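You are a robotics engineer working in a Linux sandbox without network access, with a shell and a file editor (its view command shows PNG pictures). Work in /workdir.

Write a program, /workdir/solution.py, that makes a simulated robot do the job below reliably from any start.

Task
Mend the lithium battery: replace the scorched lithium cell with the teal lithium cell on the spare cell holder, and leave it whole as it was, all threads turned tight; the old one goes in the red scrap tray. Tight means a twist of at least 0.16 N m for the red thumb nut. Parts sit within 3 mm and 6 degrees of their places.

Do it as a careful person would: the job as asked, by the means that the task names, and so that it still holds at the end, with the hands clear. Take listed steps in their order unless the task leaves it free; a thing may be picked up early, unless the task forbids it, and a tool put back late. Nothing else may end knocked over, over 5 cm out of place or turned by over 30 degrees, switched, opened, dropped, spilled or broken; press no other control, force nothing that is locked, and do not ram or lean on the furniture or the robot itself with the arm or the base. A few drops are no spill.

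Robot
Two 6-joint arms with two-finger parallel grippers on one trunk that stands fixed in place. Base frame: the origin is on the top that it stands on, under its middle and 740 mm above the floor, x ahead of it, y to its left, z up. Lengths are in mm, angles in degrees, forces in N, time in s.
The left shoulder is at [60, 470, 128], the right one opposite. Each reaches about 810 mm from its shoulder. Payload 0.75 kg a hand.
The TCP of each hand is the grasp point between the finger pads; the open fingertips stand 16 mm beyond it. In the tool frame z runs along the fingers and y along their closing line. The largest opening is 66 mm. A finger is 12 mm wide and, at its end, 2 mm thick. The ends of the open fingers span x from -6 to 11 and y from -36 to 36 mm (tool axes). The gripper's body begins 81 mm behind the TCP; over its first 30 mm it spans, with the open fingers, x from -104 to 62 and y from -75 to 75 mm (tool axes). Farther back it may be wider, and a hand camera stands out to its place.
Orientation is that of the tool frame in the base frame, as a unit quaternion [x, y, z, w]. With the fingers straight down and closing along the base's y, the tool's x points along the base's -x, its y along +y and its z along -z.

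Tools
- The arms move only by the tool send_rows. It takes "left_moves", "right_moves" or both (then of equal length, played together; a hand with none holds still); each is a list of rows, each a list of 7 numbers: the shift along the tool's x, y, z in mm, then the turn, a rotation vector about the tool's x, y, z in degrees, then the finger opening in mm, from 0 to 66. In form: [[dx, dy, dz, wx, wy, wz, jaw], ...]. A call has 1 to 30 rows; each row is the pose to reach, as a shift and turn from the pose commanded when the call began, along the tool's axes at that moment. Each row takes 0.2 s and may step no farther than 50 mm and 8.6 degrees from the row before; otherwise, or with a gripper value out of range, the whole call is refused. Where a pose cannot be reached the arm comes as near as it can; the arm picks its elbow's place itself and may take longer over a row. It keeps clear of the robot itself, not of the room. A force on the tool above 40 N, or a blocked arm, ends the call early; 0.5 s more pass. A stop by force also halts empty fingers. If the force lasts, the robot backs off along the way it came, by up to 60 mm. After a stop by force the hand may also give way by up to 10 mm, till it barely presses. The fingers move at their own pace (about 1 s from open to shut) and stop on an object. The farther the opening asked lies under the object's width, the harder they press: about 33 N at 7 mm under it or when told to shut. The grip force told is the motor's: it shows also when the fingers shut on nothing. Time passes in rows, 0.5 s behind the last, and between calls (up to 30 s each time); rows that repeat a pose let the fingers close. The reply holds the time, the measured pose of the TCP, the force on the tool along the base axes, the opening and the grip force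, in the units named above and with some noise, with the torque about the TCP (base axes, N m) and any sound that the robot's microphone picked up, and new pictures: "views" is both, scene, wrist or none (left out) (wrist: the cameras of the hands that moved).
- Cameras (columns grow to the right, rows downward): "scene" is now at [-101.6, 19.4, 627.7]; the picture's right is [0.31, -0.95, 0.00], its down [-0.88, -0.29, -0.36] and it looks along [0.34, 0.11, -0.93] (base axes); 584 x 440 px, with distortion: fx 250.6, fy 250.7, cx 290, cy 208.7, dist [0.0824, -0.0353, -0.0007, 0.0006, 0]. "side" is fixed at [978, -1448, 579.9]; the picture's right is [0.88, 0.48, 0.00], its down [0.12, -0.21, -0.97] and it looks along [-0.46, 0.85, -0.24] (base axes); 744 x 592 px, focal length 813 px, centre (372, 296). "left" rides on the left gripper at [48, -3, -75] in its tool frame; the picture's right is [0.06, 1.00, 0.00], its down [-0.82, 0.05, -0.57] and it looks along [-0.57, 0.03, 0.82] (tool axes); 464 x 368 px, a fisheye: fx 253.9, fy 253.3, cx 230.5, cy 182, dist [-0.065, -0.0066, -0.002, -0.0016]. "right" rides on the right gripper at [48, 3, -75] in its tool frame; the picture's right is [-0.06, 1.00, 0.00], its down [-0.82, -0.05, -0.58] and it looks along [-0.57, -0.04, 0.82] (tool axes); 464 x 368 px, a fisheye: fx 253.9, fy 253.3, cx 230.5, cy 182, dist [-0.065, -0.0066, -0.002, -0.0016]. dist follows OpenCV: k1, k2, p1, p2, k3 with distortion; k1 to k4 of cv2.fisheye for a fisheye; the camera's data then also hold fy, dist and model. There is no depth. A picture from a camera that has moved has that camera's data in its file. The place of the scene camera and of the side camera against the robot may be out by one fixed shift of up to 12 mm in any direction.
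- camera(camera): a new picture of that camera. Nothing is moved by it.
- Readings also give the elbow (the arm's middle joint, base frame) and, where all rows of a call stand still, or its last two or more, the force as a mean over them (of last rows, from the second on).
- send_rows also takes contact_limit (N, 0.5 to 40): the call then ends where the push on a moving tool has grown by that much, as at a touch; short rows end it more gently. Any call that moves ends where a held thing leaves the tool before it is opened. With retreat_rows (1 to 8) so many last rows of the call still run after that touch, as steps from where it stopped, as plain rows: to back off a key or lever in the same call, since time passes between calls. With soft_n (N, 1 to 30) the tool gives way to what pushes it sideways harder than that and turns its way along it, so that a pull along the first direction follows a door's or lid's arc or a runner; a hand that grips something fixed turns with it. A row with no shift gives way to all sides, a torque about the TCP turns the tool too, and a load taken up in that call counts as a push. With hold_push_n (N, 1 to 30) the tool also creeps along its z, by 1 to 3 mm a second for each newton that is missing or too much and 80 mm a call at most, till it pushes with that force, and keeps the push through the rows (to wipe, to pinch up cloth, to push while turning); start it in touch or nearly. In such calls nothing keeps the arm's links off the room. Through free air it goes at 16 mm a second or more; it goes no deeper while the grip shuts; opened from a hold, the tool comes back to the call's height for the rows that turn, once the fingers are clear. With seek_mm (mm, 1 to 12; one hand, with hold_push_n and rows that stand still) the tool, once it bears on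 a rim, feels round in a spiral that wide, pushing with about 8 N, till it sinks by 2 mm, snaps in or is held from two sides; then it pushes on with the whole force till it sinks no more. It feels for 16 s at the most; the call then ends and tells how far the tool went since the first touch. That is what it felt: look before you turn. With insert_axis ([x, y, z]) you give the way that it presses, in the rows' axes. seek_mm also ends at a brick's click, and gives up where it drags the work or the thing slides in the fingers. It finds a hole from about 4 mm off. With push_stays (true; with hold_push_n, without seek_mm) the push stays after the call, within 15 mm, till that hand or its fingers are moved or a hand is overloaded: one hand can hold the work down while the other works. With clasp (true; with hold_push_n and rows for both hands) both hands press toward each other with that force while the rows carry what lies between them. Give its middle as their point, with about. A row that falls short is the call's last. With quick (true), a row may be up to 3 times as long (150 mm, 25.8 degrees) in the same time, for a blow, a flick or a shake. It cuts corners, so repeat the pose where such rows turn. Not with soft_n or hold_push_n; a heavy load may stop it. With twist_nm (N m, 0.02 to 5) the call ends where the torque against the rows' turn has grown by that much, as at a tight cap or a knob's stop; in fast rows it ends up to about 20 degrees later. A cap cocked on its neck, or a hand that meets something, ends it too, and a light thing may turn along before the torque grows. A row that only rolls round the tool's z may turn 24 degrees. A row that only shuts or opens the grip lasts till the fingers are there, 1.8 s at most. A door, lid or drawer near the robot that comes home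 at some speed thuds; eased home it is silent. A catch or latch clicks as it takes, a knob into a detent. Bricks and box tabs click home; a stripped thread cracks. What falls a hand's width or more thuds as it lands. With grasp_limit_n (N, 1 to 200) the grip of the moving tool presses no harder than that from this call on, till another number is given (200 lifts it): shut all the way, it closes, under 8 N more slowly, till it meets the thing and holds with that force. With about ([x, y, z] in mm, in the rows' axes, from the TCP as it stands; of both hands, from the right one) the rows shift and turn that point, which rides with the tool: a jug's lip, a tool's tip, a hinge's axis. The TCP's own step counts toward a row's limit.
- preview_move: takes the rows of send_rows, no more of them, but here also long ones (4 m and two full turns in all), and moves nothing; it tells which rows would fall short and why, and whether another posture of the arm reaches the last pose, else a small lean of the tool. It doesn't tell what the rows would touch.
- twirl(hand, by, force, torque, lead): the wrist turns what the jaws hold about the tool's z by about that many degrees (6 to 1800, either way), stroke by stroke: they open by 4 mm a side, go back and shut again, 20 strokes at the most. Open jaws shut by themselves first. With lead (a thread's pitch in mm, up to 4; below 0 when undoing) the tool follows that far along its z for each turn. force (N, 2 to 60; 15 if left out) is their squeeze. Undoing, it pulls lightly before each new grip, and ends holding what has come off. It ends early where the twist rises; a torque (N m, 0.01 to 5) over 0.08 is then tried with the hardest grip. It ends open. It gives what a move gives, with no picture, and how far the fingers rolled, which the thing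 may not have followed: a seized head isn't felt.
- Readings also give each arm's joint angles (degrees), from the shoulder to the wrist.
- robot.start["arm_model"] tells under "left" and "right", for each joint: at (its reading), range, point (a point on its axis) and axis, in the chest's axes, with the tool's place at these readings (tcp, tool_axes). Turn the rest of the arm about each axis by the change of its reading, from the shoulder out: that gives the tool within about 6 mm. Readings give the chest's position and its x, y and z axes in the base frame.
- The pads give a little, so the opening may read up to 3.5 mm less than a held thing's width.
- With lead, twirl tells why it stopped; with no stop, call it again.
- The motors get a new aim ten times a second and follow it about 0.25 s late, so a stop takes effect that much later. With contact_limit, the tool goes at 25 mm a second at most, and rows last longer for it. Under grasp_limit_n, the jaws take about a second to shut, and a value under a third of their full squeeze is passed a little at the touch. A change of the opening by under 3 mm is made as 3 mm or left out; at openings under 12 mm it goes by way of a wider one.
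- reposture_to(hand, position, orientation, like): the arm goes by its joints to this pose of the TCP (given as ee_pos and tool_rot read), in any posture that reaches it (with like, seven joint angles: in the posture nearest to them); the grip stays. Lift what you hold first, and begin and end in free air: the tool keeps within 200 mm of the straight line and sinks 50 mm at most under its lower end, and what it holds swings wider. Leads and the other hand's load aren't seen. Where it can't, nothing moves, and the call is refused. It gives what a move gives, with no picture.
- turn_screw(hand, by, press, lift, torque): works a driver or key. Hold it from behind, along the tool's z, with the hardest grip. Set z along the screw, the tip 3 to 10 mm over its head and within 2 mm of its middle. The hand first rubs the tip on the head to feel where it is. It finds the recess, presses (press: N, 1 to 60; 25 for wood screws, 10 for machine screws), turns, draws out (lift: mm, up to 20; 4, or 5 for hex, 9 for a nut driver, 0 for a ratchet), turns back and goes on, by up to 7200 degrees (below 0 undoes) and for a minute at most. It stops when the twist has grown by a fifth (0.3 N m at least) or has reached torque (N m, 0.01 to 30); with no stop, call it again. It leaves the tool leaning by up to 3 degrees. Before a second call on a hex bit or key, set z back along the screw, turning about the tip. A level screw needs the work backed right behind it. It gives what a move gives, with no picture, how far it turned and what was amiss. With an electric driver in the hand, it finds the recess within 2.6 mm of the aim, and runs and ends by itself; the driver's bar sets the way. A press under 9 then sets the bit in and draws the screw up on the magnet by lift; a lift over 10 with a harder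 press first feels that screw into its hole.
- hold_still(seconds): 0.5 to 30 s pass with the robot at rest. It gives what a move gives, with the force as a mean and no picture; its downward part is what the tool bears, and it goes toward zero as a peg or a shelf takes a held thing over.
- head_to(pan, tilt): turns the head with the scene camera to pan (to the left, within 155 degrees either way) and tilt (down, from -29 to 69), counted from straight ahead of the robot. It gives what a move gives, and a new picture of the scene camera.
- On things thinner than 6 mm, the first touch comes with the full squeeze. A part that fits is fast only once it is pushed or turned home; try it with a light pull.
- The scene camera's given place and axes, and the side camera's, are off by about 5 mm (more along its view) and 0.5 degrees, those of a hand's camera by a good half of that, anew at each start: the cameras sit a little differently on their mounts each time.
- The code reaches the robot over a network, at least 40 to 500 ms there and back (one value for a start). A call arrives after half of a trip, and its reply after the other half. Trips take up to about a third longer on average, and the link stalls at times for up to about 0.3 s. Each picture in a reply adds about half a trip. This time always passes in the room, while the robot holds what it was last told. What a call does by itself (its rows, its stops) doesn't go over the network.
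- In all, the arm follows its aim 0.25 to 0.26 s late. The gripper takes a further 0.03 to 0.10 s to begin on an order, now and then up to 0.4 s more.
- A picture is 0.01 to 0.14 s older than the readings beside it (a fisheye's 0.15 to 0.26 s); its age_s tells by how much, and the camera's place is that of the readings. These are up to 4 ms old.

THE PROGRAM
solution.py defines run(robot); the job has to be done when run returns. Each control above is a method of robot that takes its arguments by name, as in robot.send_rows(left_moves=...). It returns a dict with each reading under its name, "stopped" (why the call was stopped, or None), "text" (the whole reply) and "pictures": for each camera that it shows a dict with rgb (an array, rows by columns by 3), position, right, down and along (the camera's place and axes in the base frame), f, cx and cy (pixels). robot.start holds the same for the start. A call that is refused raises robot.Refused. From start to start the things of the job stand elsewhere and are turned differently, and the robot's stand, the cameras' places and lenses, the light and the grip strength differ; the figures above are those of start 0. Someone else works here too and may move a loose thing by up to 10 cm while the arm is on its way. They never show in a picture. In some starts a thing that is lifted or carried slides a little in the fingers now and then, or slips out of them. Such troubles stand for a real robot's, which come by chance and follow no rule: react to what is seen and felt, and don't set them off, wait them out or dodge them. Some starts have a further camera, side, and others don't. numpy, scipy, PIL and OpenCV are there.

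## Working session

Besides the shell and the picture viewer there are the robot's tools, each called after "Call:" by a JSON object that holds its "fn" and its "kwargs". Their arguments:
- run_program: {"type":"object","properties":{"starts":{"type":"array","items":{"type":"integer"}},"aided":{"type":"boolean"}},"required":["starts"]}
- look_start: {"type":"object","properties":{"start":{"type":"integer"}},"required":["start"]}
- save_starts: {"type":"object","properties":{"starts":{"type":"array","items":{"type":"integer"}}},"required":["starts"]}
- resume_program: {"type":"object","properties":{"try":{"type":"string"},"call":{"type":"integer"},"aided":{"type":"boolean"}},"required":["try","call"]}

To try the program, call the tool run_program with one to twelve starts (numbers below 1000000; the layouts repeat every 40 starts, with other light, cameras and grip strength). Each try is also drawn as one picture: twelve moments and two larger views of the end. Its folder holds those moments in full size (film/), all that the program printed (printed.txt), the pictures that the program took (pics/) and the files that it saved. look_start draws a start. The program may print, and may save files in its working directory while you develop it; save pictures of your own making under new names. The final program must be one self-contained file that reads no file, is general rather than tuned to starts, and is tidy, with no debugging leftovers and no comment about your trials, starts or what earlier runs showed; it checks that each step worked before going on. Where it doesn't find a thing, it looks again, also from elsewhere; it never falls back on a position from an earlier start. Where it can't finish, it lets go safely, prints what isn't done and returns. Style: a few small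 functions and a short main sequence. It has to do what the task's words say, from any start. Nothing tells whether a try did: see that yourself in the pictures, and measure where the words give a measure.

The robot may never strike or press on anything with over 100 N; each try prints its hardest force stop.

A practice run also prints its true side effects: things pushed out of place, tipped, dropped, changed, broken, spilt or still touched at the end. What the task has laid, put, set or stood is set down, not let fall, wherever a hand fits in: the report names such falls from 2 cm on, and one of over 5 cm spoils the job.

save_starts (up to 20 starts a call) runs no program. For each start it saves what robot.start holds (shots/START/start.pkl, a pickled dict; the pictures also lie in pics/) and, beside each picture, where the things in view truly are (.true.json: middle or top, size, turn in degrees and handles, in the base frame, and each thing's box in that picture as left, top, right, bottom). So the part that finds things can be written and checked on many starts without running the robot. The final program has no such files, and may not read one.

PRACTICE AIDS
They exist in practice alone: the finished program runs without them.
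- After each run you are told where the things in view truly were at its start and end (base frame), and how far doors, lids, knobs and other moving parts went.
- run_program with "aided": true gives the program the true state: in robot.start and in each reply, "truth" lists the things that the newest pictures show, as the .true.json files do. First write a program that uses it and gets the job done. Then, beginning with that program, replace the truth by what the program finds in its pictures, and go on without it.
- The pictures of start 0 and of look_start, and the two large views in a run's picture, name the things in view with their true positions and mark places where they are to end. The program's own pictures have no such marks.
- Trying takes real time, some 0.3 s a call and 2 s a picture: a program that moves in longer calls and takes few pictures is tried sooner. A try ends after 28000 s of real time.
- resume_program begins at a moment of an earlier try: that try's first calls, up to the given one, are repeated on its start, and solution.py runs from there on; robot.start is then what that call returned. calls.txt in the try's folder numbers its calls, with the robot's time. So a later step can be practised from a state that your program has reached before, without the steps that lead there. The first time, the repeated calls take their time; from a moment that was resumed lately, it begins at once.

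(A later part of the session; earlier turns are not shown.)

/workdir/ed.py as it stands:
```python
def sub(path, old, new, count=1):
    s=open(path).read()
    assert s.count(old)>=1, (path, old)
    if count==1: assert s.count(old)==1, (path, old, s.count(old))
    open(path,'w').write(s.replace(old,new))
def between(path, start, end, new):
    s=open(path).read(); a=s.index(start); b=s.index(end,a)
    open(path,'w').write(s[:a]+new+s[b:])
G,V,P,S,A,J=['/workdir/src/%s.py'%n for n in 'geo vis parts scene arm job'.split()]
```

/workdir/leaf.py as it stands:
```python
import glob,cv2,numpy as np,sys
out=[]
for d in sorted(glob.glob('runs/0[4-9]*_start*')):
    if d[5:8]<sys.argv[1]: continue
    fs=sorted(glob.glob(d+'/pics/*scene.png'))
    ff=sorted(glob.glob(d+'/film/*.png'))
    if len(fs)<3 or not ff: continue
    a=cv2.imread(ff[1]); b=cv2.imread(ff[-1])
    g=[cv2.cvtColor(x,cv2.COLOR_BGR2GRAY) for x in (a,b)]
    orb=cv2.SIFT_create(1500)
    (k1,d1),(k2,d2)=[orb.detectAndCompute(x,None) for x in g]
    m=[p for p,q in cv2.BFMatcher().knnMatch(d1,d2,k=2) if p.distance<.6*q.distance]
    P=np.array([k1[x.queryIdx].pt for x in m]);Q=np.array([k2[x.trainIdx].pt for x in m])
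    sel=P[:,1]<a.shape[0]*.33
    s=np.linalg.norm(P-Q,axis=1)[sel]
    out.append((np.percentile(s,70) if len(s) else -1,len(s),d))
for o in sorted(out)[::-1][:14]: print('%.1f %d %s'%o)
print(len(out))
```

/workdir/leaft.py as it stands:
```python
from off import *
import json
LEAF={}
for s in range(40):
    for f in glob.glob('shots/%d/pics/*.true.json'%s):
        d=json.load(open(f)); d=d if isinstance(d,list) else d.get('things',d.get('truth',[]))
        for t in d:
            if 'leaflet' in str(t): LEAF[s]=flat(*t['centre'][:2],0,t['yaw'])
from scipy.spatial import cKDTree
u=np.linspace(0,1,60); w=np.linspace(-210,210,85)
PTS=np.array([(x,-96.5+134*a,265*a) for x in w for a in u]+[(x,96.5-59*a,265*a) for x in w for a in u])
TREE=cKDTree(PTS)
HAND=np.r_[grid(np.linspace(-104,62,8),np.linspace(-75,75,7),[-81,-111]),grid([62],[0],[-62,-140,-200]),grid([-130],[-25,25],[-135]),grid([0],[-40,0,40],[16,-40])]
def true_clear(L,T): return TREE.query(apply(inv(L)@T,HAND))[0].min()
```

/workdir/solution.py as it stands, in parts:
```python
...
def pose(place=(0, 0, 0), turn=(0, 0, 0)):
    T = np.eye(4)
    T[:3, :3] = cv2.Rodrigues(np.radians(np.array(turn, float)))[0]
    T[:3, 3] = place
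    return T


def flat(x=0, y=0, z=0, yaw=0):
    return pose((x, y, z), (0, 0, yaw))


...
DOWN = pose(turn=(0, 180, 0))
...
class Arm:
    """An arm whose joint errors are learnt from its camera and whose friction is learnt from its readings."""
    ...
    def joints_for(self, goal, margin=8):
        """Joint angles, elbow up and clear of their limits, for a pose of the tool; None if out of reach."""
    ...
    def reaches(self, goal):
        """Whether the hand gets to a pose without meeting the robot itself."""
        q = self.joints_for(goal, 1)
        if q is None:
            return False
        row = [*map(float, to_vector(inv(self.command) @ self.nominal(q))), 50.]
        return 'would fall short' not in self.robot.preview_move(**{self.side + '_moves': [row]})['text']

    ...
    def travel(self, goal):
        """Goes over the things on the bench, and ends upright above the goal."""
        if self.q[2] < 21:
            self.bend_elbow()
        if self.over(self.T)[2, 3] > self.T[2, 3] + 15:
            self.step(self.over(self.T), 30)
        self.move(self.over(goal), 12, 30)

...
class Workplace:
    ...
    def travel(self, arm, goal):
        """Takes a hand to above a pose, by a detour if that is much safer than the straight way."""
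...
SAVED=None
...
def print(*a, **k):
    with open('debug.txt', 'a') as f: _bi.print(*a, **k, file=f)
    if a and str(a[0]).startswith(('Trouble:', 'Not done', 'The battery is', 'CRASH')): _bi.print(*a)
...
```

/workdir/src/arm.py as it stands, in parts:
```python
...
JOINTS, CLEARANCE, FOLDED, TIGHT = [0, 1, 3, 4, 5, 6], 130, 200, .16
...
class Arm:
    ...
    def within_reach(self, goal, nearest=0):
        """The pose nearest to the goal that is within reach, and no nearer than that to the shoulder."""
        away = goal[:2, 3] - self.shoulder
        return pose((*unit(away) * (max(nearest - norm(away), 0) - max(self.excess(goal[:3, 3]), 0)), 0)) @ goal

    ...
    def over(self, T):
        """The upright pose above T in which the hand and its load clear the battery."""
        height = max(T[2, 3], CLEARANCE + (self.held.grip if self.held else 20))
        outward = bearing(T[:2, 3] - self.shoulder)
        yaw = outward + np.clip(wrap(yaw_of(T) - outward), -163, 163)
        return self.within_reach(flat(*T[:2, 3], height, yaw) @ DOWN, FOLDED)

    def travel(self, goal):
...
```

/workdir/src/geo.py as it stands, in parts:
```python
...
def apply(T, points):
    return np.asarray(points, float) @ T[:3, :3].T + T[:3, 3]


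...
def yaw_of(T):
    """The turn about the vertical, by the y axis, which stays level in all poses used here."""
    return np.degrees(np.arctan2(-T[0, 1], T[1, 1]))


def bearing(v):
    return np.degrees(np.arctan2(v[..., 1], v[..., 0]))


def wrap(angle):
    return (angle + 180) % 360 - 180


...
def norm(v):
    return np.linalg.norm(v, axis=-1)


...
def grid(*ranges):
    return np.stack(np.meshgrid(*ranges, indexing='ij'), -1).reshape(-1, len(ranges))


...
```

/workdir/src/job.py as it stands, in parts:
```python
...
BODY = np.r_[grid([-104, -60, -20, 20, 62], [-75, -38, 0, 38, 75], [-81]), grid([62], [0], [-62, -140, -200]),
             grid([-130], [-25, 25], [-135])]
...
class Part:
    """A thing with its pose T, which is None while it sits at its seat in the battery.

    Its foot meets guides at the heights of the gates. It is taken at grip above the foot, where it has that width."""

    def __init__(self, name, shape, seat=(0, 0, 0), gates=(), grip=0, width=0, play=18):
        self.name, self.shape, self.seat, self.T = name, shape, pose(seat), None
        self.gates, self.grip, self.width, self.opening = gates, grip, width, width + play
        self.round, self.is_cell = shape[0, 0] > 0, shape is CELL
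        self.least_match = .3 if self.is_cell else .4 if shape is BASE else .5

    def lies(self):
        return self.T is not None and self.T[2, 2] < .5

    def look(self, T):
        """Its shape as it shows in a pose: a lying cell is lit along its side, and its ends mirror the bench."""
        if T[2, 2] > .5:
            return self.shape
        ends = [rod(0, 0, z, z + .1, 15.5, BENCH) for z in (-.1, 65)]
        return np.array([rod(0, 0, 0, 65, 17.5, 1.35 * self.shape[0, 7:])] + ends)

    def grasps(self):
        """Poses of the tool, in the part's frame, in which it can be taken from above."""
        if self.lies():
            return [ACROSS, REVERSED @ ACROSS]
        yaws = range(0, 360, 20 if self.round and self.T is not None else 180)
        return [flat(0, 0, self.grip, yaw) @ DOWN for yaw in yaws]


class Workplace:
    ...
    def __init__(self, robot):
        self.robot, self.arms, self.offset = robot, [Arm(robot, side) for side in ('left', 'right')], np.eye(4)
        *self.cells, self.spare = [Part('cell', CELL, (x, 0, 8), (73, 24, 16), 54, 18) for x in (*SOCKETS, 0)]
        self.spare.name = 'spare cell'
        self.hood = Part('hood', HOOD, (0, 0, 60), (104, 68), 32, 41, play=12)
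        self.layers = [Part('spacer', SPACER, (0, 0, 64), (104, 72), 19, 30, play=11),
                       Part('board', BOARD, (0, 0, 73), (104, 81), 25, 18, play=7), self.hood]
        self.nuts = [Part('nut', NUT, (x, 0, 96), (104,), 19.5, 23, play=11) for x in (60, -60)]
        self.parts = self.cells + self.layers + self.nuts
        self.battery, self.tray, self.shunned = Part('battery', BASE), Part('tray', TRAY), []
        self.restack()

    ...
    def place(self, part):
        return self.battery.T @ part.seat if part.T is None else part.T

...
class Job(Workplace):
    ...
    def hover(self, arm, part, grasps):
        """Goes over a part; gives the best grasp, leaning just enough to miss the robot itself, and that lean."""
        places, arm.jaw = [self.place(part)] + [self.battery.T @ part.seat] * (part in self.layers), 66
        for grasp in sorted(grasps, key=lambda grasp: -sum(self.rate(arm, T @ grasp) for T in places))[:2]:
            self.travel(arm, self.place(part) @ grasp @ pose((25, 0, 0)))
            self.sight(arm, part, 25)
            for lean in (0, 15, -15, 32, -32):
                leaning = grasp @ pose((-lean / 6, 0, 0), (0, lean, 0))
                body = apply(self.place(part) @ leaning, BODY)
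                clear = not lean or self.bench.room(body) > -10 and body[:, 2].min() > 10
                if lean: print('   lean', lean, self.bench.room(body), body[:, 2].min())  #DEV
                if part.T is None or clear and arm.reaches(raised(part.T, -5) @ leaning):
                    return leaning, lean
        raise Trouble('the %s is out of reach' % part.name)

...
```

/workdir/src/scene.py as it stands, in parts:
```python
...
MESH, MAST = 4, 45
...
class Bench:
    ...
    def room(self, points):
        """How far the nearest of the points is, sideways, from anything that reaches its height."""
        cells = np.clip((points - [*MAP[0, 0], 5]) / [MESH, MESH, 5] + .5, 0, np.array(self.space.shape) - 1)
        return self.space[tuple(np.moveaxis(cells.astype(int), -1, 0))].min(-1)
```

```bash
cd /workdir; ls runs/063_start1089 runs/063_start1089/film; grep -n "spot\|==" runs/063_start1089/debug.txt; python3 leaf.py 063; cat spotsim.py
```

```text
runs/063_start1089:
calls.txt
debug.txt
film
film.png
log.pkl
pics
printed.txt
solution.py

runs/063_start1089/film:
00_0s.png
01_29s.png
02_83s.png
03_105s.png
04_160s.png
05_244s.png
06_344s.png
07_518s.png
08_597s.png
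09_664s.png
10_796s.png
11_898s.png
25:== 1 take off the nut call 37 t=100
26:   spot nut left [100 192   0] 260 29.5752 18.2
38:   spot nut left [ 76 192   0] 320 33.6 18.2
41:== 2 take off the nut call 75 t=224
42:   spot nut left [ 16 204   0] 280 28.775198 16.1
54:   spot nut left [ 16 204   0] 320 28.7876 16.1
57:== 3 take off the hood call 123 t=371
58:   spot hood left [148 216   0] 260 25.587599 17.5
62:   spot hood left [148 216   0] 80 25.587599 17.5
65:== 4 take off the board call 153 t=481
66:   spot board left [148   0   0] 280 28.0 16.1
70:   spot board left [148   0   0] 100 28.0 16.1
73:== 5 take off the spacer call 177 t=532
74:   spot spacer left [ 40 132   0] 340 19.987598 9.3
78:   spot spacer left [ 40 132   0] 160 19.987598 9.3
81:== 6 find the scorched cell call 198 t=578
83:== 7 put it into the tray call 202 t=588
95:== 8 fit the spare cell call 233 t=660
99:   spot spare cell right [232 -60   0] 40 28.775198 16.4
114:== 9 fit the spacer call 291 t=774
1.4 39 runs/063_start1092
0.9 44 runs/063_start1095
0.7 33 runs/063_start1085
0.6 62 runs/063_start1090
0.5 73 runs/063_start1087
0.5 71 runs/063_start1096
0.4 61 runs/063_start1089
0.4 78 runs/063_start1082
0.4 98 runs/063_start1086
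0.4 184 runs/063_start1091
0.4 96 runs/063_start1088
0.4 81 runs/063_start1107
12
from leaft import *
import sys,builtins
JJ.print=lambda *a,**k:None
done=set(); out={}
for name,log,notes in all_runs([61,60,59,57,55,54]):
    lay=int(name.split('start')[1])%40
    if lay in done or lay%2!=int(sys.argv[1]): continue
    done.add(lay); L=LEAF.get(lay)
    s1=[x for x in notes if x[0]=='state'][0][1]
    x=[x for x in notes if x[0]=='survey' and x[1]>=s1][0]
    view=View(pic(log,x[1],'scene'),x[2])
    for mode in ('old','new'):
        job=job_at(log,notes,1); job.robot=None
        if mode=='old': job.risk=lambda arm,a,b: norm(a-b)
        txt=''
        for part in job.nuts+job.layers[::-1]:
            job.bench=Bench(view,job.bodies()+[(POSTS,job.battery.T)])
            def merit(arm):
                excess = arm.excess(job.place(part)[:3, 3] * [1, 1, 0] + [0, 0, OVER_POSTS + 28])
                room = job.spot([arm], part, np.eye(4), part.grasps()[:1])[0] if excess < 0 else -999
                return min(room, 12) - excess / 20
            arm=max(job.arms,key=merit); ex=arm.excess(job.place(part)[:3, 3] * [1, 1, 0] + [0, 0, OVER_POSTS + 28])
            g=max(part.grasps(),key=lambda g:job.rate(arm,job.place(part)@g)); A=arm.over(job.place(part)@g)
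            sc,T=job.spot([arm],part,np.eye(4),[g])
            if T is None: txt+=' NONE'; continue
            c=999
            if L is not None:
                q0=arm.joints_for(A,1); B=arm.over(T@g); q1=arm.joints_for(B,1); arm.q,arm.T=q0,A
                c=min(true_clear(L,P) for P in [arm.actual(q) for q in arm.path(B,q1,30)]+[T@g,raised(T@g,50)])
            room=job.bench.room(np.r_[apply(T@g,BODY),apply(T,corners(part.shape))*[1,1,0]])
            txt+=' | %s%4.0f (%4.0f,%4.0f) r%2.0f c%3.0f'%(arm.side[0],ex,T[0,3],T[1,3],min(room,99),c)
            part.T=T; job.restack()
        builtins.print('%2d %s%s'%(lay,mode,txt),flush=True)
```

View /workdir/runs/063_start1089/film.png

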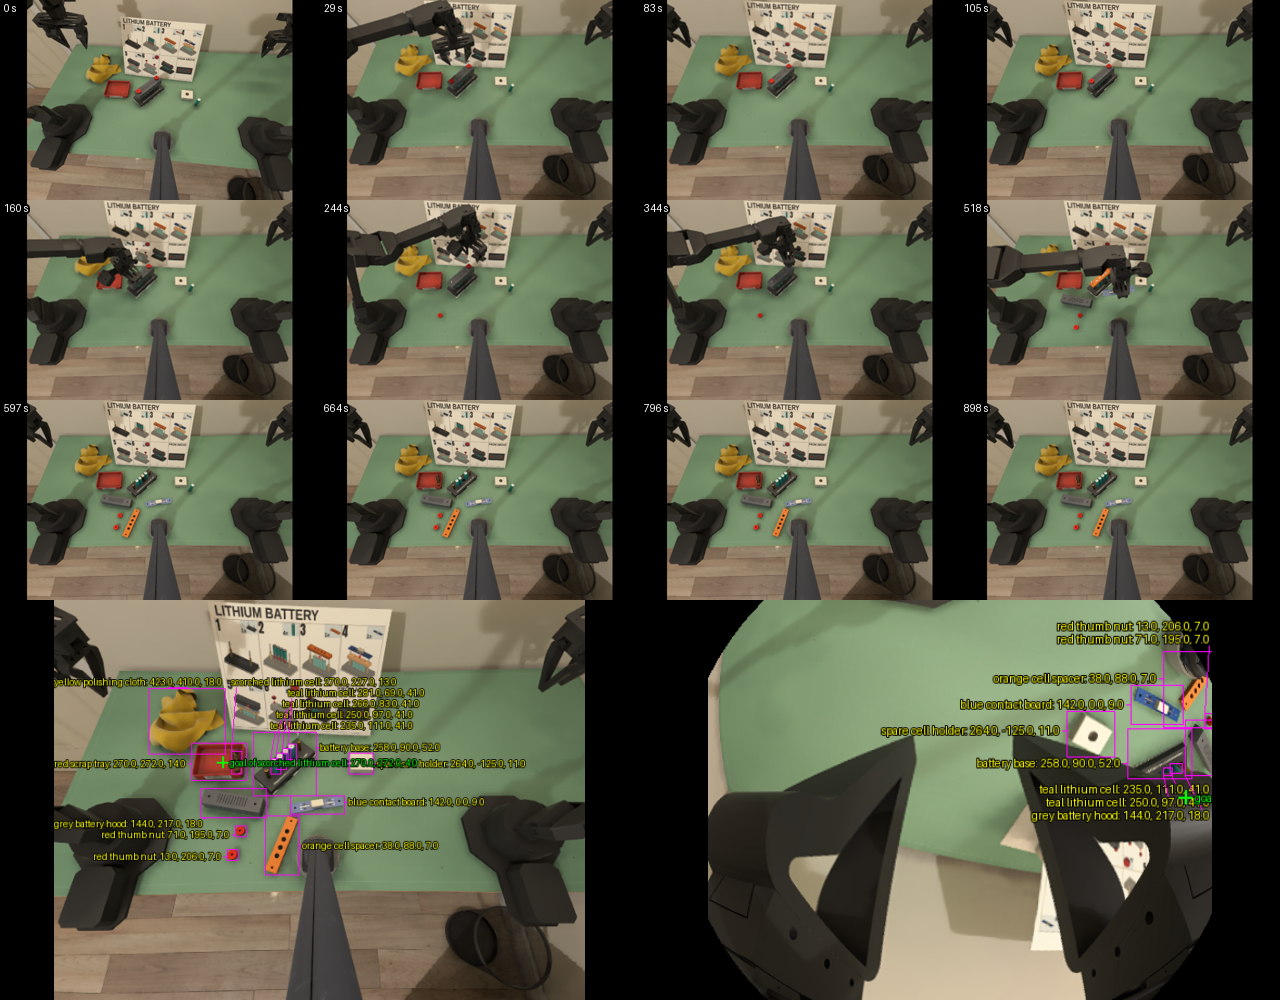

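```bash
cd /workdir; cat src/parts.py; cat src/geo.py; cat mkres.py mk.py; cat src/exp18.py; cat src/rec.py
```

```text
from vis import *

# ---------------------------------------------------------------- the shapes of the things

SOCKETS = (-31.5, -10.5, 10.5, 31.5)
BASE = np.array([box(0, 0, 0, 24, 170.6, 71.1, DARK)])
POSTS = np.array([box(0, 0, 24, 104, 140, 30, BRASS)])
CELL = np.array([rod(0, 0, 0, 65, 18.4, TEAL), rod(0, 0, 65, 65.1, 14.9, WHITE)])
SCORCHED = np.array([rod(0, 0, 0, 65, 18.4, BROWN), CELL[1]])
SPACER = np.array([box(0, 0, 0, 13, 139.8, 30.3, ORANGE)] + [rod(x, 0, 13, 13.1, 11.55, GREY) for x in SOCKETS])
BOARD = np.array([box(0, 0, 4, 6.5, 139.8, 27.3, BLUE), box(0, 0, 6.5, 18, 31.9, 18, BEIGE)]
                 + [box(x, y, 6.5, 6.8, 5.6, 5.6, BLACK) for x in (34, -34) for y in (6, -6)]
                 + [box(x, 0, 6.5, 6.7, 24, 2.1, BRASS) for x in (32.2, -32.2)])
HOOD = np.array([box(0, 0, 0, 36, 152.4, 40.7, GREY)] + [box(7 * i, 0, 36, 36.2, 2, 24, BLACK) for i in range(-5, 6)])
NUT = np.array([rod(0, 0, 5.6, 12.9, 23.2, RED), rod(0, 0, 12.9, 13, 5.2, BLACK)])
TRAY = np.array([box(0, 0, 0, 28, 130, 100, RED)])


"""Replaces the scorched cell of a lithium battery with the spare one.

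The things are found by fitting their shapes to the pictures. The nuts, hood, board and spacer are taken off and put
down on free places, the cells are exchanged, and the battery is built up again and its nuts are turned tight.
Lengths are in mm, angles in degrees and torques in N m.
"""
import cv2
import numpy as np
from scipy.optimize import least_squares
from scipy.spatial.transform import Rotation


# ---------------------------------------------------------------- poses (4 x 4, mm and degrees)

def pose(place=(0, 0, 0), turn=(0, 0, 0)):
    T = np.eye(4)
    T[:3, :3] = cv2.Rodrigues(np.radians(np.array(turn, float)))[0]
    T[:3, 3] = place
    return T


def flat(x=0, y=0, z=0, yaw=0):
    return pose((x, y, z), (0, 0, yaw))


def frame(place, axes):
    T = pose(place)
    T[:3, :3] = axes
    return T


def to_pose(v):
    return pose(v[:3], v[3:])


def to_vector(T):
    return np.r_[T[:3, 3], Rotation.from_matrix(T[:3, :3]).as_rotvec(degrees=True)]


def inv(T):
    return frame(-T[:3, :3].T @ T[:3, 3], T[:3, :3].T)


def apply(T, points):
    return np.asarray(points, float) @ T[:3, :3].T + T[:3, 3]


def gap(goal, T):
    """Shift and turn, along the base's axes, that take T to the goal."""
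    return to_vector(frame(goal[:3, 3] - T[:3, 3], goal[:3, :3] @ T[:3, :3].T))


def yaw_of(T):
    """The turn about the vertical, by the y axis, which stays level in all poses used here."""
    return np.degrees(np.arctan2(-T[0, 1], T[1, 1]))


def bearing(v):
    return np.degrees(np.arctan2(v[..., 1], v[..., 0]))


def wrap(angle):
    return (angle + 180) % 360 - 180


def best(fits):
    """The pair of score and pose with the highest score."""
    return max(fits, key=lambda fit: fit[0])


def raised(T, height):
    return pose((0, 0, height)) @ T


def norm(v):
    return np.linalg.norm(v, axis=-1)


def unit(v):
    return v / (norm(v)[..., None] + 1e-9)


def grid(*ranges):
    return np.stack(np.meshgrid(*ranges, indexing='ij'), -1).reshape(-1, len(ranges))


def span(half, step):
    return np.arange(-round(half / step), round(half / step) + 1) * step


import sys,base64,zlib,os
from lg import *
if len(sys.argv)>1:
    n,s,index=map(int,sys.argv[1:4])
    log,notes=load(n,s)
    d=[d for d in (pickle.loads(x[2]) for x in notes if x[0]=='state') if d['index']==index][0]
    open('src/saved.py','w').write('import pickle as _p, base64 as _b, zlib as _z\nSAVED=_p.loads(_z.decompress(_b.b64decode(%r)))\n'%base64.b64encode(zlib.compress(pickle.dumps(d),9)).decode())
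    print('resume',os.path.basename(rundir(n,s)),'call',d['call'])
else: open('src/saved.py','w').write('SAVED=None\n')
os.system('python3 mk.py geo vis parts scene arm job saved %s rec; python3 -m py_compile solution.py; wc -c solution.py'%os.environ.get('X',''))
import sys,re
args=[a for a in sys.argv[1:] if a!='-final']; out=''
for f in args:
    s=open('/workdir/src/'+f+'.py').read()
    out+=re.sub(r'(?m)^from \w+ import \*\n','',s)
if '-final' in sys.argv: out=''.join(l for l in out.splitlines(True) if '#DEV' not in l).rstrip()+'\n'
open('/workdir/solution.py','w').write(out)


def run(robot):
    arm = Arm(robot, 'right')
    print('limits', arm.limits.tolist())
    arm.travel(arm.home)
    seen = set()
    for b in (50, 90):
      for r in (110, 140, 170):
        for lean in (0, 15, 30, 45, -15, -30, -45):
            line = ''
            for yaw in range(-150, 181, 30):
                goal = flat(*(arm.shoulder + r * np.array([np.cos(np.radians(b)), np.sin(np.radians(b))])), 14, b + yaw) @ DOWN @ pose(turn=(0, lean, 0))
                q = arm.joints_for(goal, 1)
                if q is None:
                    line += '.'
                    continue
                row = [*map(float, to_vector(inv(arm.command) @ arm.nominal(q))), 36.]
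                text = robot.preview_move(right_moves=[row])['text']
                ok = 'would fall short' not in text
                line += 'O' if ok else 'x'
                if not ok and len(seen) < 12 and (r, lean) not in seen:
                    seen.add((r, lean)); print('   ', b, r, lean, yaw, q.round(), text[:330].replace('\n', ' | '))
            print(b, r, '%4d' % lean, line)


import pickle as _pickle, traceback as _tb, base64 as _b64
np.set_printoptions(precision=1, suppress=True, linewidth=200)
class Recorder:
    def __init__(s, robot):
        s.r, s.start, s.Refused, s.log, s.notes = robot, robot.start, robot.Refused, [], []
        s.log.append(('start', {}, s.lean(robot.start))); s.tag = ''; s.last = robot.start; s.true = robot.start.get('truth', []); s.base = SAVED['call'] if SAVED else 0
    def lean(s, rep):
        rep = dict(rep)
        rep['pictures'] = {k: {a: (cv2.imencode('.png', b)[1] if a == 'rgb' else b) for a, b in p.items()} for k, p in rep.get('pictures', {}).items()}
        return rep
    def brief(s, name, near=None):
        L = [t for t in s.true if name.replace('spare cell', 'teal').replace('scorched cell', 'scorched') in t['name'] and 'centre' in t]
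        if not L: return ''
        t = min(L, key=lambda t: 0 if near is None else norm(np.array(t['centre'][:2]) - near[:2, 3]))
        return '%s %s y%s t%s' % (t['centre'][:2], t['foot_top_z'][0], t.get('yaw'), t.get('tilt'))
    def off(s, part, T):
        key = {'spare cell': 'teal', 'scorched cell': 'scorched', 'board': 'board', 'spacer': 'spacer', 'hood': 'hood', 'nut': 'nut', 'cell': 'teal'}[part.name]
        L = [t for t in s.true if key in t['name'] and 'centre' in t]
        if not L: return ''
        c = apply(T, [0, 0, corners(part.shape)[:, 2].max() / 2])
        t = min(L, key=lambda t: norm(np.array(t['centre'][:3]) - c))
        return 'true %s t%s/%.0f' % ((np.array(t['centre'][:3]) - c).round().astype(int), t.get('tilt'), np.degrees(np.arccos(min(1, T[2, 2]))))
    def z(s, arm):
        L = [t for t in s.last.get('truth', []) if 'centre' in t and 'foot_top_z' in t and arm.held.name.split()[-1] in t['name']]
        if not L: return ''
        t = min(L, key=lambda t: norm(np.array(t['centre']) - apply(arm.T @ arm.hold, arm.held.shape[0, 1:4])))
        return 'true %d t%s' % (t['foot_top_z'][0], t.get('tilt'))
    def nut(s, T):
        N = [t for t in s.true if 'nut' in t['name']]; B = [t for t in s.true if 'base' in t['name']]
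        if not N or not B: return ''
        n = min(N, key=lambda t: norm(np.array(t['centre'][:2]) - T[:2, 3])); b = B[0]
        return 'z%d rel %d tilt %d base %s %d' % (n['foot_top_z'][0], (b['yaw'] - n['yaw'] + 180) % 360 - 180, n['tilt'], b['centre'][:2], b['yaw'])
    def __getattr__(s, name):
        def call(**k):
            rep = getattr(s.r, name)(**k)
            s.log.append((name, k, s.lean(rep))); s.last = rep if 'time' in rep else s.last
            if rep.get('pictures') and 'truth' in rep: s.true = rep['truth']
            for l in rep['text'].split('\n'):
                if 'sound' in l or 'heard' in l or 'microphone' in l: print('   SOUND', l)
            return rep
        return call
def _freeze(x, parts):
    if isinstance(x, Part):
        if x not in parts: parts.append(x)
        return ('#part', parts.index(x))
    if isinstance(x, list): return [_freeze(y, parts) for y in x]
    return x
def _thaw(x, parts):
    if isinstance(x, tuple) and len(x) == 2 and isinstance(x[0], str) and x[0] == '#part': return parts[x[1]]
    if isinstance(x, list): return [_thaw(y, parts) for y in x]
    return x
def state(job, index, name):
    parts = []
    d = dict(call=REC.base + len(REC.log) - 1, index=index, job={k: _freeze(v, parts) for k, v in job.__dict__.items() if k not in ('robot', 'arms', 'scene', 'bench')},
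             arms=[{k: _freeze(v, parts) for k, v in a.__dict__.items() if k not in ('robot', 'reply')} for a in job.arms])
    d['parts'] = [p.__dict__ for p in parts]
    if hasattr(job, 'bench'): d['space'] = np.clip(job.bench.space, -120, 120).astype(np.int8)
    REC.notes.append(('state', len(REC.log) - 1, _pickle.dumps(d)))
    print('== %d %s call %d t=%.0f' % (index, name, d['call'], REC.last['time']))
def restore(robot, job):
    if not SAVED: return job, 0
    parts = [Part.__new__(Part) for _ in SAVED['parts']]
    for p, d in zip(parts, SAVED['parts']): p.__dict__.update(d)
    fresh = job.layers
    job.__dict__.update({k: _thaw(v, parts) for k, v in SAVED['job'].items()})
    job.hood = job.layers[2]
    for p, f in zip(job.layers, fresh): p.gates, p.grip, p.opening = f.gates, f.grip, f.opening
    for a, d in zip(job.arms, SAVED['arms']): a.__dict__.update({k: _thaw(v, parts) for k, v in d.items()})
    if 'space' in SAVED: job.bench = Bench.__new__(Bench); job.bench.space = SAVED['space'].astype(np.float32)
    return job, SAVED['index']
import builtins as _bi
def print(*a, **k):
    with open('debug.txt', 'a') as f: _bi.print(*a, **k, file=f)
    if a and str(a[0]).startswith(('Trouble:', 'Not done', 'The battery is', 'CRASH')): _bi.print(*a)
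_run = run
def run(robot):
    global REC
    REC = Recorder(robot)
    try:
        _run(REC)
    except BaseException:
        print('CRASH', _tb.format_exc()[-700:])
    finally:
        _pickle.dump((REC.log, REC.notes), open('log.pkl', 'wb'))
```

```bash
cd /workdir; cp -r src old/src_ctx10; cat > src/exp19.py <<'EOF'


def run(robot):
    arm = Arm(robot, 'left')
    arm.travel(arm.home)
    for b in (60, 10):
        for away in (0, 10, 20, 30):
            line = ''
            for rel in range(-150, 181, 30):
                def goal(r):
                    u = np.array([np.cos(np.radians(b)), np.sin(np.radians(b)), 0])
                    return pose(r * u + [0, 0, 18], away * np.cross([0, 0, 1], u)) @ flat(yaw=b + rel) @ DOWN
                if arm.joints_for(goal(100), 1) is None:
                    line += '   .'
                    continue
                lo, hi = 40, 168
                for _ in range(5):
                    mid = (lo + hi) / 2
                    lo, hi = (lo, mid) if arm.reaches(goal(mid)) else (mid, hi)
                line += '%4d' % hi
            print(b, '%3d' % away, line)
EOF
python3 mk.py geo vis parts scene arm job exp19; python3 -m py_compile solution.py
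```

```text
(no output)
```

Call:
{"fn": "run_program", "kwargs": {"starts": [1089]}}

```text
start 1089: the program crashed; ended at 2 s after 1 calls; force stops 0; side effects: none; picture: runs/064_start1089/film.png
truly, at the start (base frame, mm): battery base middle [257.0, 90.0, 52.0], turned -43.0 degrees; teal lithium cell middle [234.0, 111.0, 41.0], turned -43.0 degrees; teal lithium cell middle [250.0, 97.0, 41.0], turned -43.0 degrees; teal lithium cell middle [211.0, -175.0, 33.0], turned 108.0 degrees; teal lithium cell middle [280.0, 68.0, 41.0], turned -43.0 degrees; grey battery hood middle [257.0, 89.0, 78.0], turned -43.0 degrees; red thumb nut middle [214.0, 130.0, 102.0], turned -43.0 degrees; red thumb nut middle [301.0, 49.0, 102.0], turned -43.0 degrees; scorched lithium cell middle [265.0, 82.0, 41.0], turned -43.0 degrees; red scrap tray top [271.0, 272.0, 4.0], turned -88.0 degrees; red scrap tray middle [271.0, 272.0, 14.0], turned -88.0 degrees; yellow polishing cloth middle [423.0, 410.0, 18.0], its own corners [[497.0, 390.0, 1.0], [512.0, 474.0, 7.0], [339.0, 387.0, 1.0], [414.0, 284.0, 1.0]], 29% lying open; battery leaflet middle [473.0, 42.0, 133.0], turned -94.0 degrees; spare cell holder middle [264.0, -125.0, 11.0], turned -92.0 degrees
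truly, at the end (base frame, mm): battery base middle [257.0, 90.0, 52.0], turned -43.0 degrees; teal lithium cell middle [234.0, 111.0, 41.0], turned -43.0 degrees; teal lithium cell middle [250.0, 97.0, 41.0], turned -43.0 degrees; teal lithium cell middle [211.0, -175.0, 33.0], turned 108.0 degrees; teal lithium cell middle [280.0, 68.0, 41.0], turned -43.0 degrees; grey battery hood middle [257.0, 89.0, 78.0], turned -43.0 degrees; red thumb nut middle [214.0, 130.0, 102.0], turned -43.0 degrees; red thumb nut middle [301.0, 49.0, 102.0], turned -43.0 degrees; scorched lithium cell middle [265.0, 82.0, 41.0], turned -43.0 degrees; red scrap tray top [271.0, 272.0, 4.0], turned -88.0 degrees; red scrap tray middle [271.0, 272.0, 14.0], turned -88.0 degrees; yellow polishing cloth middle [423.0, 410.0, 18.0], its own corners [[497.0, 390.0, 1.0], [512.0, 474.0, 7.0], [339.0, 387.0, 1.0], [414.0, 284.0, 1.0]], 29% lying open; spare cell holder middle [264.0, -125.0, 11.0], turned -92.0 degrees
Traceback (most recent call last):
  File "solution.py", line 1363, in run
    arm.travel(arm.home)
    ~~~~~~~~~~^^^^^^^^^^
  File "solution.py", line 636, in travel
    self.move(self.over(goal), 12, 30)
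    ~~~~~~~~~^^^^^^^^^^^^^^^^^^^^^^^^^
  File "solution.py", line 609, in move
    if not self.step(goal, stride):
           ~~~~~~~~~^^^^^^^^^^^^^^
  File "solution.py", line 554, in step
    REC.notes.append(('step', len(REC.log) - 1, self.side, way[0], q1, self.q, self.sag.copy(), gap(goal, self.T)))  #DEV
    ^^^
NameError: name 'REC' is not defined. Did you mean: 'RED'?
```

```bash
cd /workdir; python3 mk.py -final geo vis parts scene arm job exp19; python3 -m py_compile solution.py
```

```text
(no output)
```

Call:
{"fn": "run_program", "kwargs": {"starts": [1089]}}

```text
start 1089: the program ran to its end; ended at 165 s after 450 calls; force stops 0; side effects: none; picture: runs/065_start1089/film.png
truly, at the start (base frame, mm): battery base middle [257.0, 90.0, 52.0], turned -43.0 degrees; teal lithium cell middle [234.0, 111.0, 41.0], turned -43.0 degrees; teal lithium cell middle [250.0, 97.0, 41.0], turned -43.0 degrees; teal lithium cell middle [211.0, -175.0, 33.0], turned 108.0 degrees; teal lithium cell middle [280.0, 68.0, 41.0], turned -43.0 degrees; grey battery hood middle [257.0, 89.0, 78.0], turned -43.0 degrees; red thumb nut middle [214.0, 130.0, 102.0], turned -43.0 degrees; red thumb nut middle [301.0, 49.0, 102.0], turned -43.0 degrees; scorched lithium cell middle [265.0, 82.0, 41.0], turned -43.0 degrees; red scrap tray top [271.0, 272.0, 4.0], turned -88.0 degrees; red scrap tray middle [271.0, 272.0, 14.0], turned -88.0 degrees; yellow polishing cloth middle [423.0, 410.0, 18.0], its own corners [[497.0, 390.0, 1.0], [512.0, 474.0, 7.0], [339.0, 387.0, 1.0], [414.0, 284.0, 1.0]], 29% lying open; battery leaflet middle [473.0, 42.0, 133.0], turned -94.0 degrees; spare cell holder middle [264.0, -125.0, 11.0], turned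 -92.0 degrees
truly, at the end (base frame, mm): battery base middle [257.0, 90.0, 52.0], turned -43.0 degrees; teal lithium cell middle [234.0, 111.0, 41.0], turned -43.0 degrees; teal lithium cell middle [250.0, 97.0, 41.0], turned -43.0 degrees; teal lithium cell middle [211.0, -175.0, 33.0], turned 108.0 degrees; teal lithium cell middle [280.0, 68.0, 41.0], turned -43.0 degrees; grey battery hood middle [257.0, 89.0, 78.0], turned -43.0 degrees; red thumb nut middle [214.0, 130.0, 102.0], turned -43.0 degrees; red thumb nut middle [301.0, 49.0, 102.0], turned -43.0 degrees; scorched lithium cell middle [265.0, 82.0, 41.0], turned -43.0 degrees; red scrap tray top [271.0, 272.0, 4.0], turned -88.0 degrees; red scrap tray middle [271.0, 272.0, 14.0], turned -88.0 degrees; yellow polishing cloth middle [423.0, 410.0, 18.0], its own corners [[497.0, 390.0, 1.0], [512.0, 474.0, 7.0], [339.0, 387.0, 1.0], [414.0, 284.0, 1.0]], 29% lying open; spare cell holder middle [264.0, -125.0, 11.0], turned -92.0 degrees
60   0   84 108 104 104  80  88   . 168 168 108 108 128
60  10   80 100 100  96  76  68  96 168 168 100  88 100
60  20   72  92  92  92  72  52  76 168 168  92  68  76
60  30   72  88  92  88  72  52  76  88 168  88  68  52
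10   0   76 104 104 104  80  84  80 104   . 168  80 120
10  10   72  96  96  96  72  64  76  96   . 168 168  92
10  20   68  88  92  92  72  48  72  92  92 168 168  68
10  30   64  84  88  88  72  52  72  88  88 168 168  48
```

```bash
cd /workdir; cat > e_new.py <<'EOF'
from ed import *
sub(A,"""        outward = bearing(T[:2, 3] - self.shoulder)
        yaw = outward + np.clip(wrap(yaw_of(T) - outward), -163, 163)
        return self.within_reach(flat(*T[:2, 3], height, yaw) @ DOWN, FOLDED)
""","""        place = T[:2, 3] * max(130 / norm(T[:2, 3]), 1)
        outward = bearing(place - self.shoulder)
        yaw = outward + np.clip(wrap(yaw_of(T) - outward), -163, 163)
        return self.within_reach(flat(*place, height, yaw) @ DOWN, FOLDED)
""")
sub(A,'''"""The upright pose above T in which the hand and its load clear the battery."""''','''"""The upright pose above T in which the hand and its load clear the battery and the mast."""''')
sub(J,"""            for lean in (0, 15, -15, 32, -32):
                leaning = grasp @ pose((-lean / 6, 0, 0), (0, lean, 0))
                body = apply(self.place(part) @ leaning, BODY)
                clear = not lean or self.bench.room(body) > -10 and body[:, 2].min() > 10
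""","""            for shift, lean in grid((5, part.stretch), (0, 15, -15, 32, -32)):
                leaning = grasp @ pose((-shift * lean / 32, 0, 0), (0, lean, 0))
                body = apply(self.place(part) @ leaning, BODY)
                clear = not lean or self.bench.room(body[norm(body[:, :2]) > MAST]) > -10 and body[:, 2].min() > 10
""")
sub(J,"print('   lean', lean, self.bench.room(body), body[:, 2].min())","print('   lean', shift, lean, clear, body[:, 2].min())")
sub(J,'''    Its foot meets guides at the heights of the gates. It is taken at grip above the foot, where it has that width."""

    def __init__(self, name, shape, seat=(0, 0, 0), gates=(), grip=0, width=0, play=18):
        self.name, self.shape, self.seat, self.T = name, shape, pose(seat), None
        self.gates, self.grip, self.width, self.opening = gates, grip, width, width + play
''','''    Its foot meets guides at the heights of the gates. It is taken at grip above the foot, where it has that width
    for a stretch to either side of its middle."""

    def __init__(self, name, shape, seat=(0, 0, 0), gates=(), grip=0, width=0, play=18, stretch=5):
        self.name, self.shape, self.seat, self.T = name, shape, pose(seat), None
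        self.gates, self.grip, self.width, self.opening, self.stretch = gates, grip, width, width + play, stretch
''')
sub(J,"32, 41, play=12)","32, 41, play=12, stretch=50)")
sub(J,"19, 30, play=11),","19, 30, play=11, stretch=50),")
sub(J,"25, 18, play=7),","25, 18, play=7, stretch=16),")
sub('/workdir/src/rec.py',"    for p, d in zip(parts, SAVED['parts']): p.__dict__.update(d)\n","    for p, d in zip(parts, SAVED['parts']): p.stretch = 5; p.__dict__.update(d)\n")
sub('/workdir/src/rec.py',"p.gates, p.grip, p.opening = f.gates, f.grip, f.opening","p.gates, p.grip, p.opening, p.stretch = f.gates, f.grip, f.opening, f.stretch")
EOF
python3 e_new.py; python3 mkres.py 63 1089 9
```

```text
590002 solution.py
resume 063_start1089 call 291
```

Call:
{"fn": "resume_program", "kwargs": {"try": "063_start1089", "call": 291}}

```text
start 1089: the program ran to its end; ended at 1460 s after 303 calls; force stops 0; side effects: none; picture: runs/066_start1089/film.png
truly, at the start (base frame, mm): battery base middle [257.0, 90.0, 52.0], turned -43.0 degrees; teal lithium cell middle [234.0, 111.0, 41.0], turned -43.0 degrees; teal lithium cell middle [250.0, 97.0, 41.0], turned -43.0 degrees; teal lithium cell middle [211.0, -175.0, 33.0], turned 108.0 degrees; teal lithium cell middle [280.0, 68.0, 41.0], turned -43.0 degrees; grey battery hood middle [257.0, 89.0, 78.0], turned -43.0 degrees; red thumb nut middle [214.0, 130.0, 102.0], turned -43.0 degrees; red thumb nut middle [301.0, 49.0, 102.0], turned -43.0 degrees; scorched lithium cell middle [265.0, 82.0, 41.0], turned -43.0 degrees; red scrap tray top [271.0, 272.0, 4.0], turned -88.0 degrees; red scrap tray middle [271.0, 272.0, 14.0], turned -88.0 degrees; yellow polishing cloth middle [423.0, 410.0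, 18.0], its own corners [[497.0, 390.0, 1.0], [512.0, 474.0, 7.0], [339.0, 387.0, 1.0], [414.0, 284.0, 1.0]], 29% lying open; battery leaflet middle [473.0, 42.0, 133.0], turned -94.0 degrees; spare cell holder middle [264.0, -125.0, 11.0], turned -92.0 degrees
truly, at the end (base frame, mm): battery base middle [263.0, 102.0, 52.0], turned -48.0 degrees; teal lithium cell middle [242.0, 126.0, 41.0], turned -48.0 degrees; teal lithium cell middle [256.0, 110.0, 41.0], turned -48.0 degrees; teal lithium cell middle [270.0, 95.0, 41.0], turned 122.0 degrees; teal lithium cell middle [284.0, 79.0, 41.0], turned -49.0 degrees; grey battery hood middle [263.0, 103.0, 78.0], turned -48.0 degrees; red thumb nut middle [223.0, 147.0, 102.0], turned -103.0 degrees; red thumb nut middle [302.0, 58.0, 102.0], turned 176.0 degrees; scorched lithium cell middle [270.0, 227.0, 13.0], turned -73.0 degrees; red scrap tray top [270.0, 272.0, 4.0], turned -88.0 degrees; red scrap tray middle [270.0, 272.0, 14.0], turned -88.0 degrees; yellow polishing cloth middle [423.0, 410.0, 18.0], its own corners [[497.0, 390.0, 1.0], [512.0, 474.0, 7.0], [339.0, 387.0, 1.0], [414.0, 284.0, 1.0]], 29% lying open; spare cell holder middle [264.0, -125.0, 11.0], turned -92.0 degrees
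Trouble: the spacer is not where it was
Trouble: the spacer has to be taken again with the hand upright
The battery is mended.
```

```bash
cd /workdir; sed -n 1,40p runs/066_start1089/debug.txt; python3 mkres.py
```

```text
   sight spacer 25 spacer [-1.4  0.8  1.1 -0.2] 0.91
   sight spacer 5 spacer [-0.  0.  0.  0.] 0.00
Trouble: the spacer is not where it was
   at call 297 t=785
scene spacer [(0.93, array([40., 84.,  0.]))]
   confirm spacer [(0.94, 0.96, array([42.1, 87.5, -0.7])), (0.3, 0.96, array([42.1, 87.5, -0.6]))] 
   sight spacer 25 spacer [ 0.1 -0.2  0.3 -0.1] 0.95
   lean 5 15 True 69.91706945755675
   lean 5 -15 True 62.43487865237031
   lean 5 32 True 32.174550527221584
   lean 5 -32 False 38.31824579804406
   lean 50 15 True 69.91706945755676
   lean 50 -15 True 62.4348786523703
   lean 50 32 True 32.17455052722159
   sight spacer 5 spacer [ 0.6 -0.4 -1.1  0.1] 1.00
   hold spacer [ 0.2 -0.1  0.6 -0.  -0.5  0. ] z 43.1 1.00 29.2 px 1.4 
Trouble: the spacer has to be taken again with the hand upright
   at call 324 t=828
   spot spacer left [ 28 144   0] 140 11.2 0.9
   hold spacer [ 0.1 -0.  -0.   0.  -0.1  0. ] z 43.2 1.00 29.2 px 0.2 
   sight spacer 8 spacer [ 0.2 -0.5 -1.1 -0. ] 1.00
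   sight spacer 25 spacer [-0.5  0.7  1.1 -0. ] 0.89
   sight spacer 5 spacer [ 0.8 -0.8 -1.5  0.1] 0.93
   hold spacer [-0.8  1.  -0.3  0.1  0.6  0.2] z 20.2 0.89 29.2 px 4.5 
   sight battery 25 battery [-0.9  0.4 -0.   0. ] 0.81
   sight battery 6 battery [ 0.3  0.1 -0.   0. ] 0.83
   hold spacer [ 0.4 -0.  -0.  -0.1 -0.  -0. ] z 20.3 0.90 29.2 px 1.1 
   gate 104 [ 0.2 -0.4] [-1.   0.2  0. ] at 99.4 
   gate 104 [ 0.2 -0.4] [-1.2 -0.1  0. ] at 98.9 
   gate 72 [-1.1 -0.1] [-1.1 -0.3  0.1] at 64.7 
   hold spacer [ 0.7  0.1  0.3  0.1 -0.1 -0.1] z 20.0 0.90 29.2 px 1.8 
   sight spacer 6 battery [ 0.3 -0.2 -0.   0. ] 0.99
   seat spacer [-0.3 -0.  -0.6  0.   0.4  0.1] 0.99 
== 10 fit the board call 371 t=926
   sight board 25 board [-0.1 -0.  -0.  -0.1] 0.97
   sight board 5 board [0.4 0.1 0.  0.1] 0.87
   hold board [-0.1 -0.1  0.2 -0.1 -0.9  0. ] z 25.3 0.79 16.7 px 1.5 
   sight battery 25 battery [-0.8  0.6 -0.   0.1] 0.97
   sight battery 6 battery [-0.1 -0.  -0.  -0.1] 0.96
   hold board [ 0.1 -0.1  0.2 -0.1 -0.3 -0. ] z 25.1 0.78 16.7 px 0.6 
75527 solution.py
```

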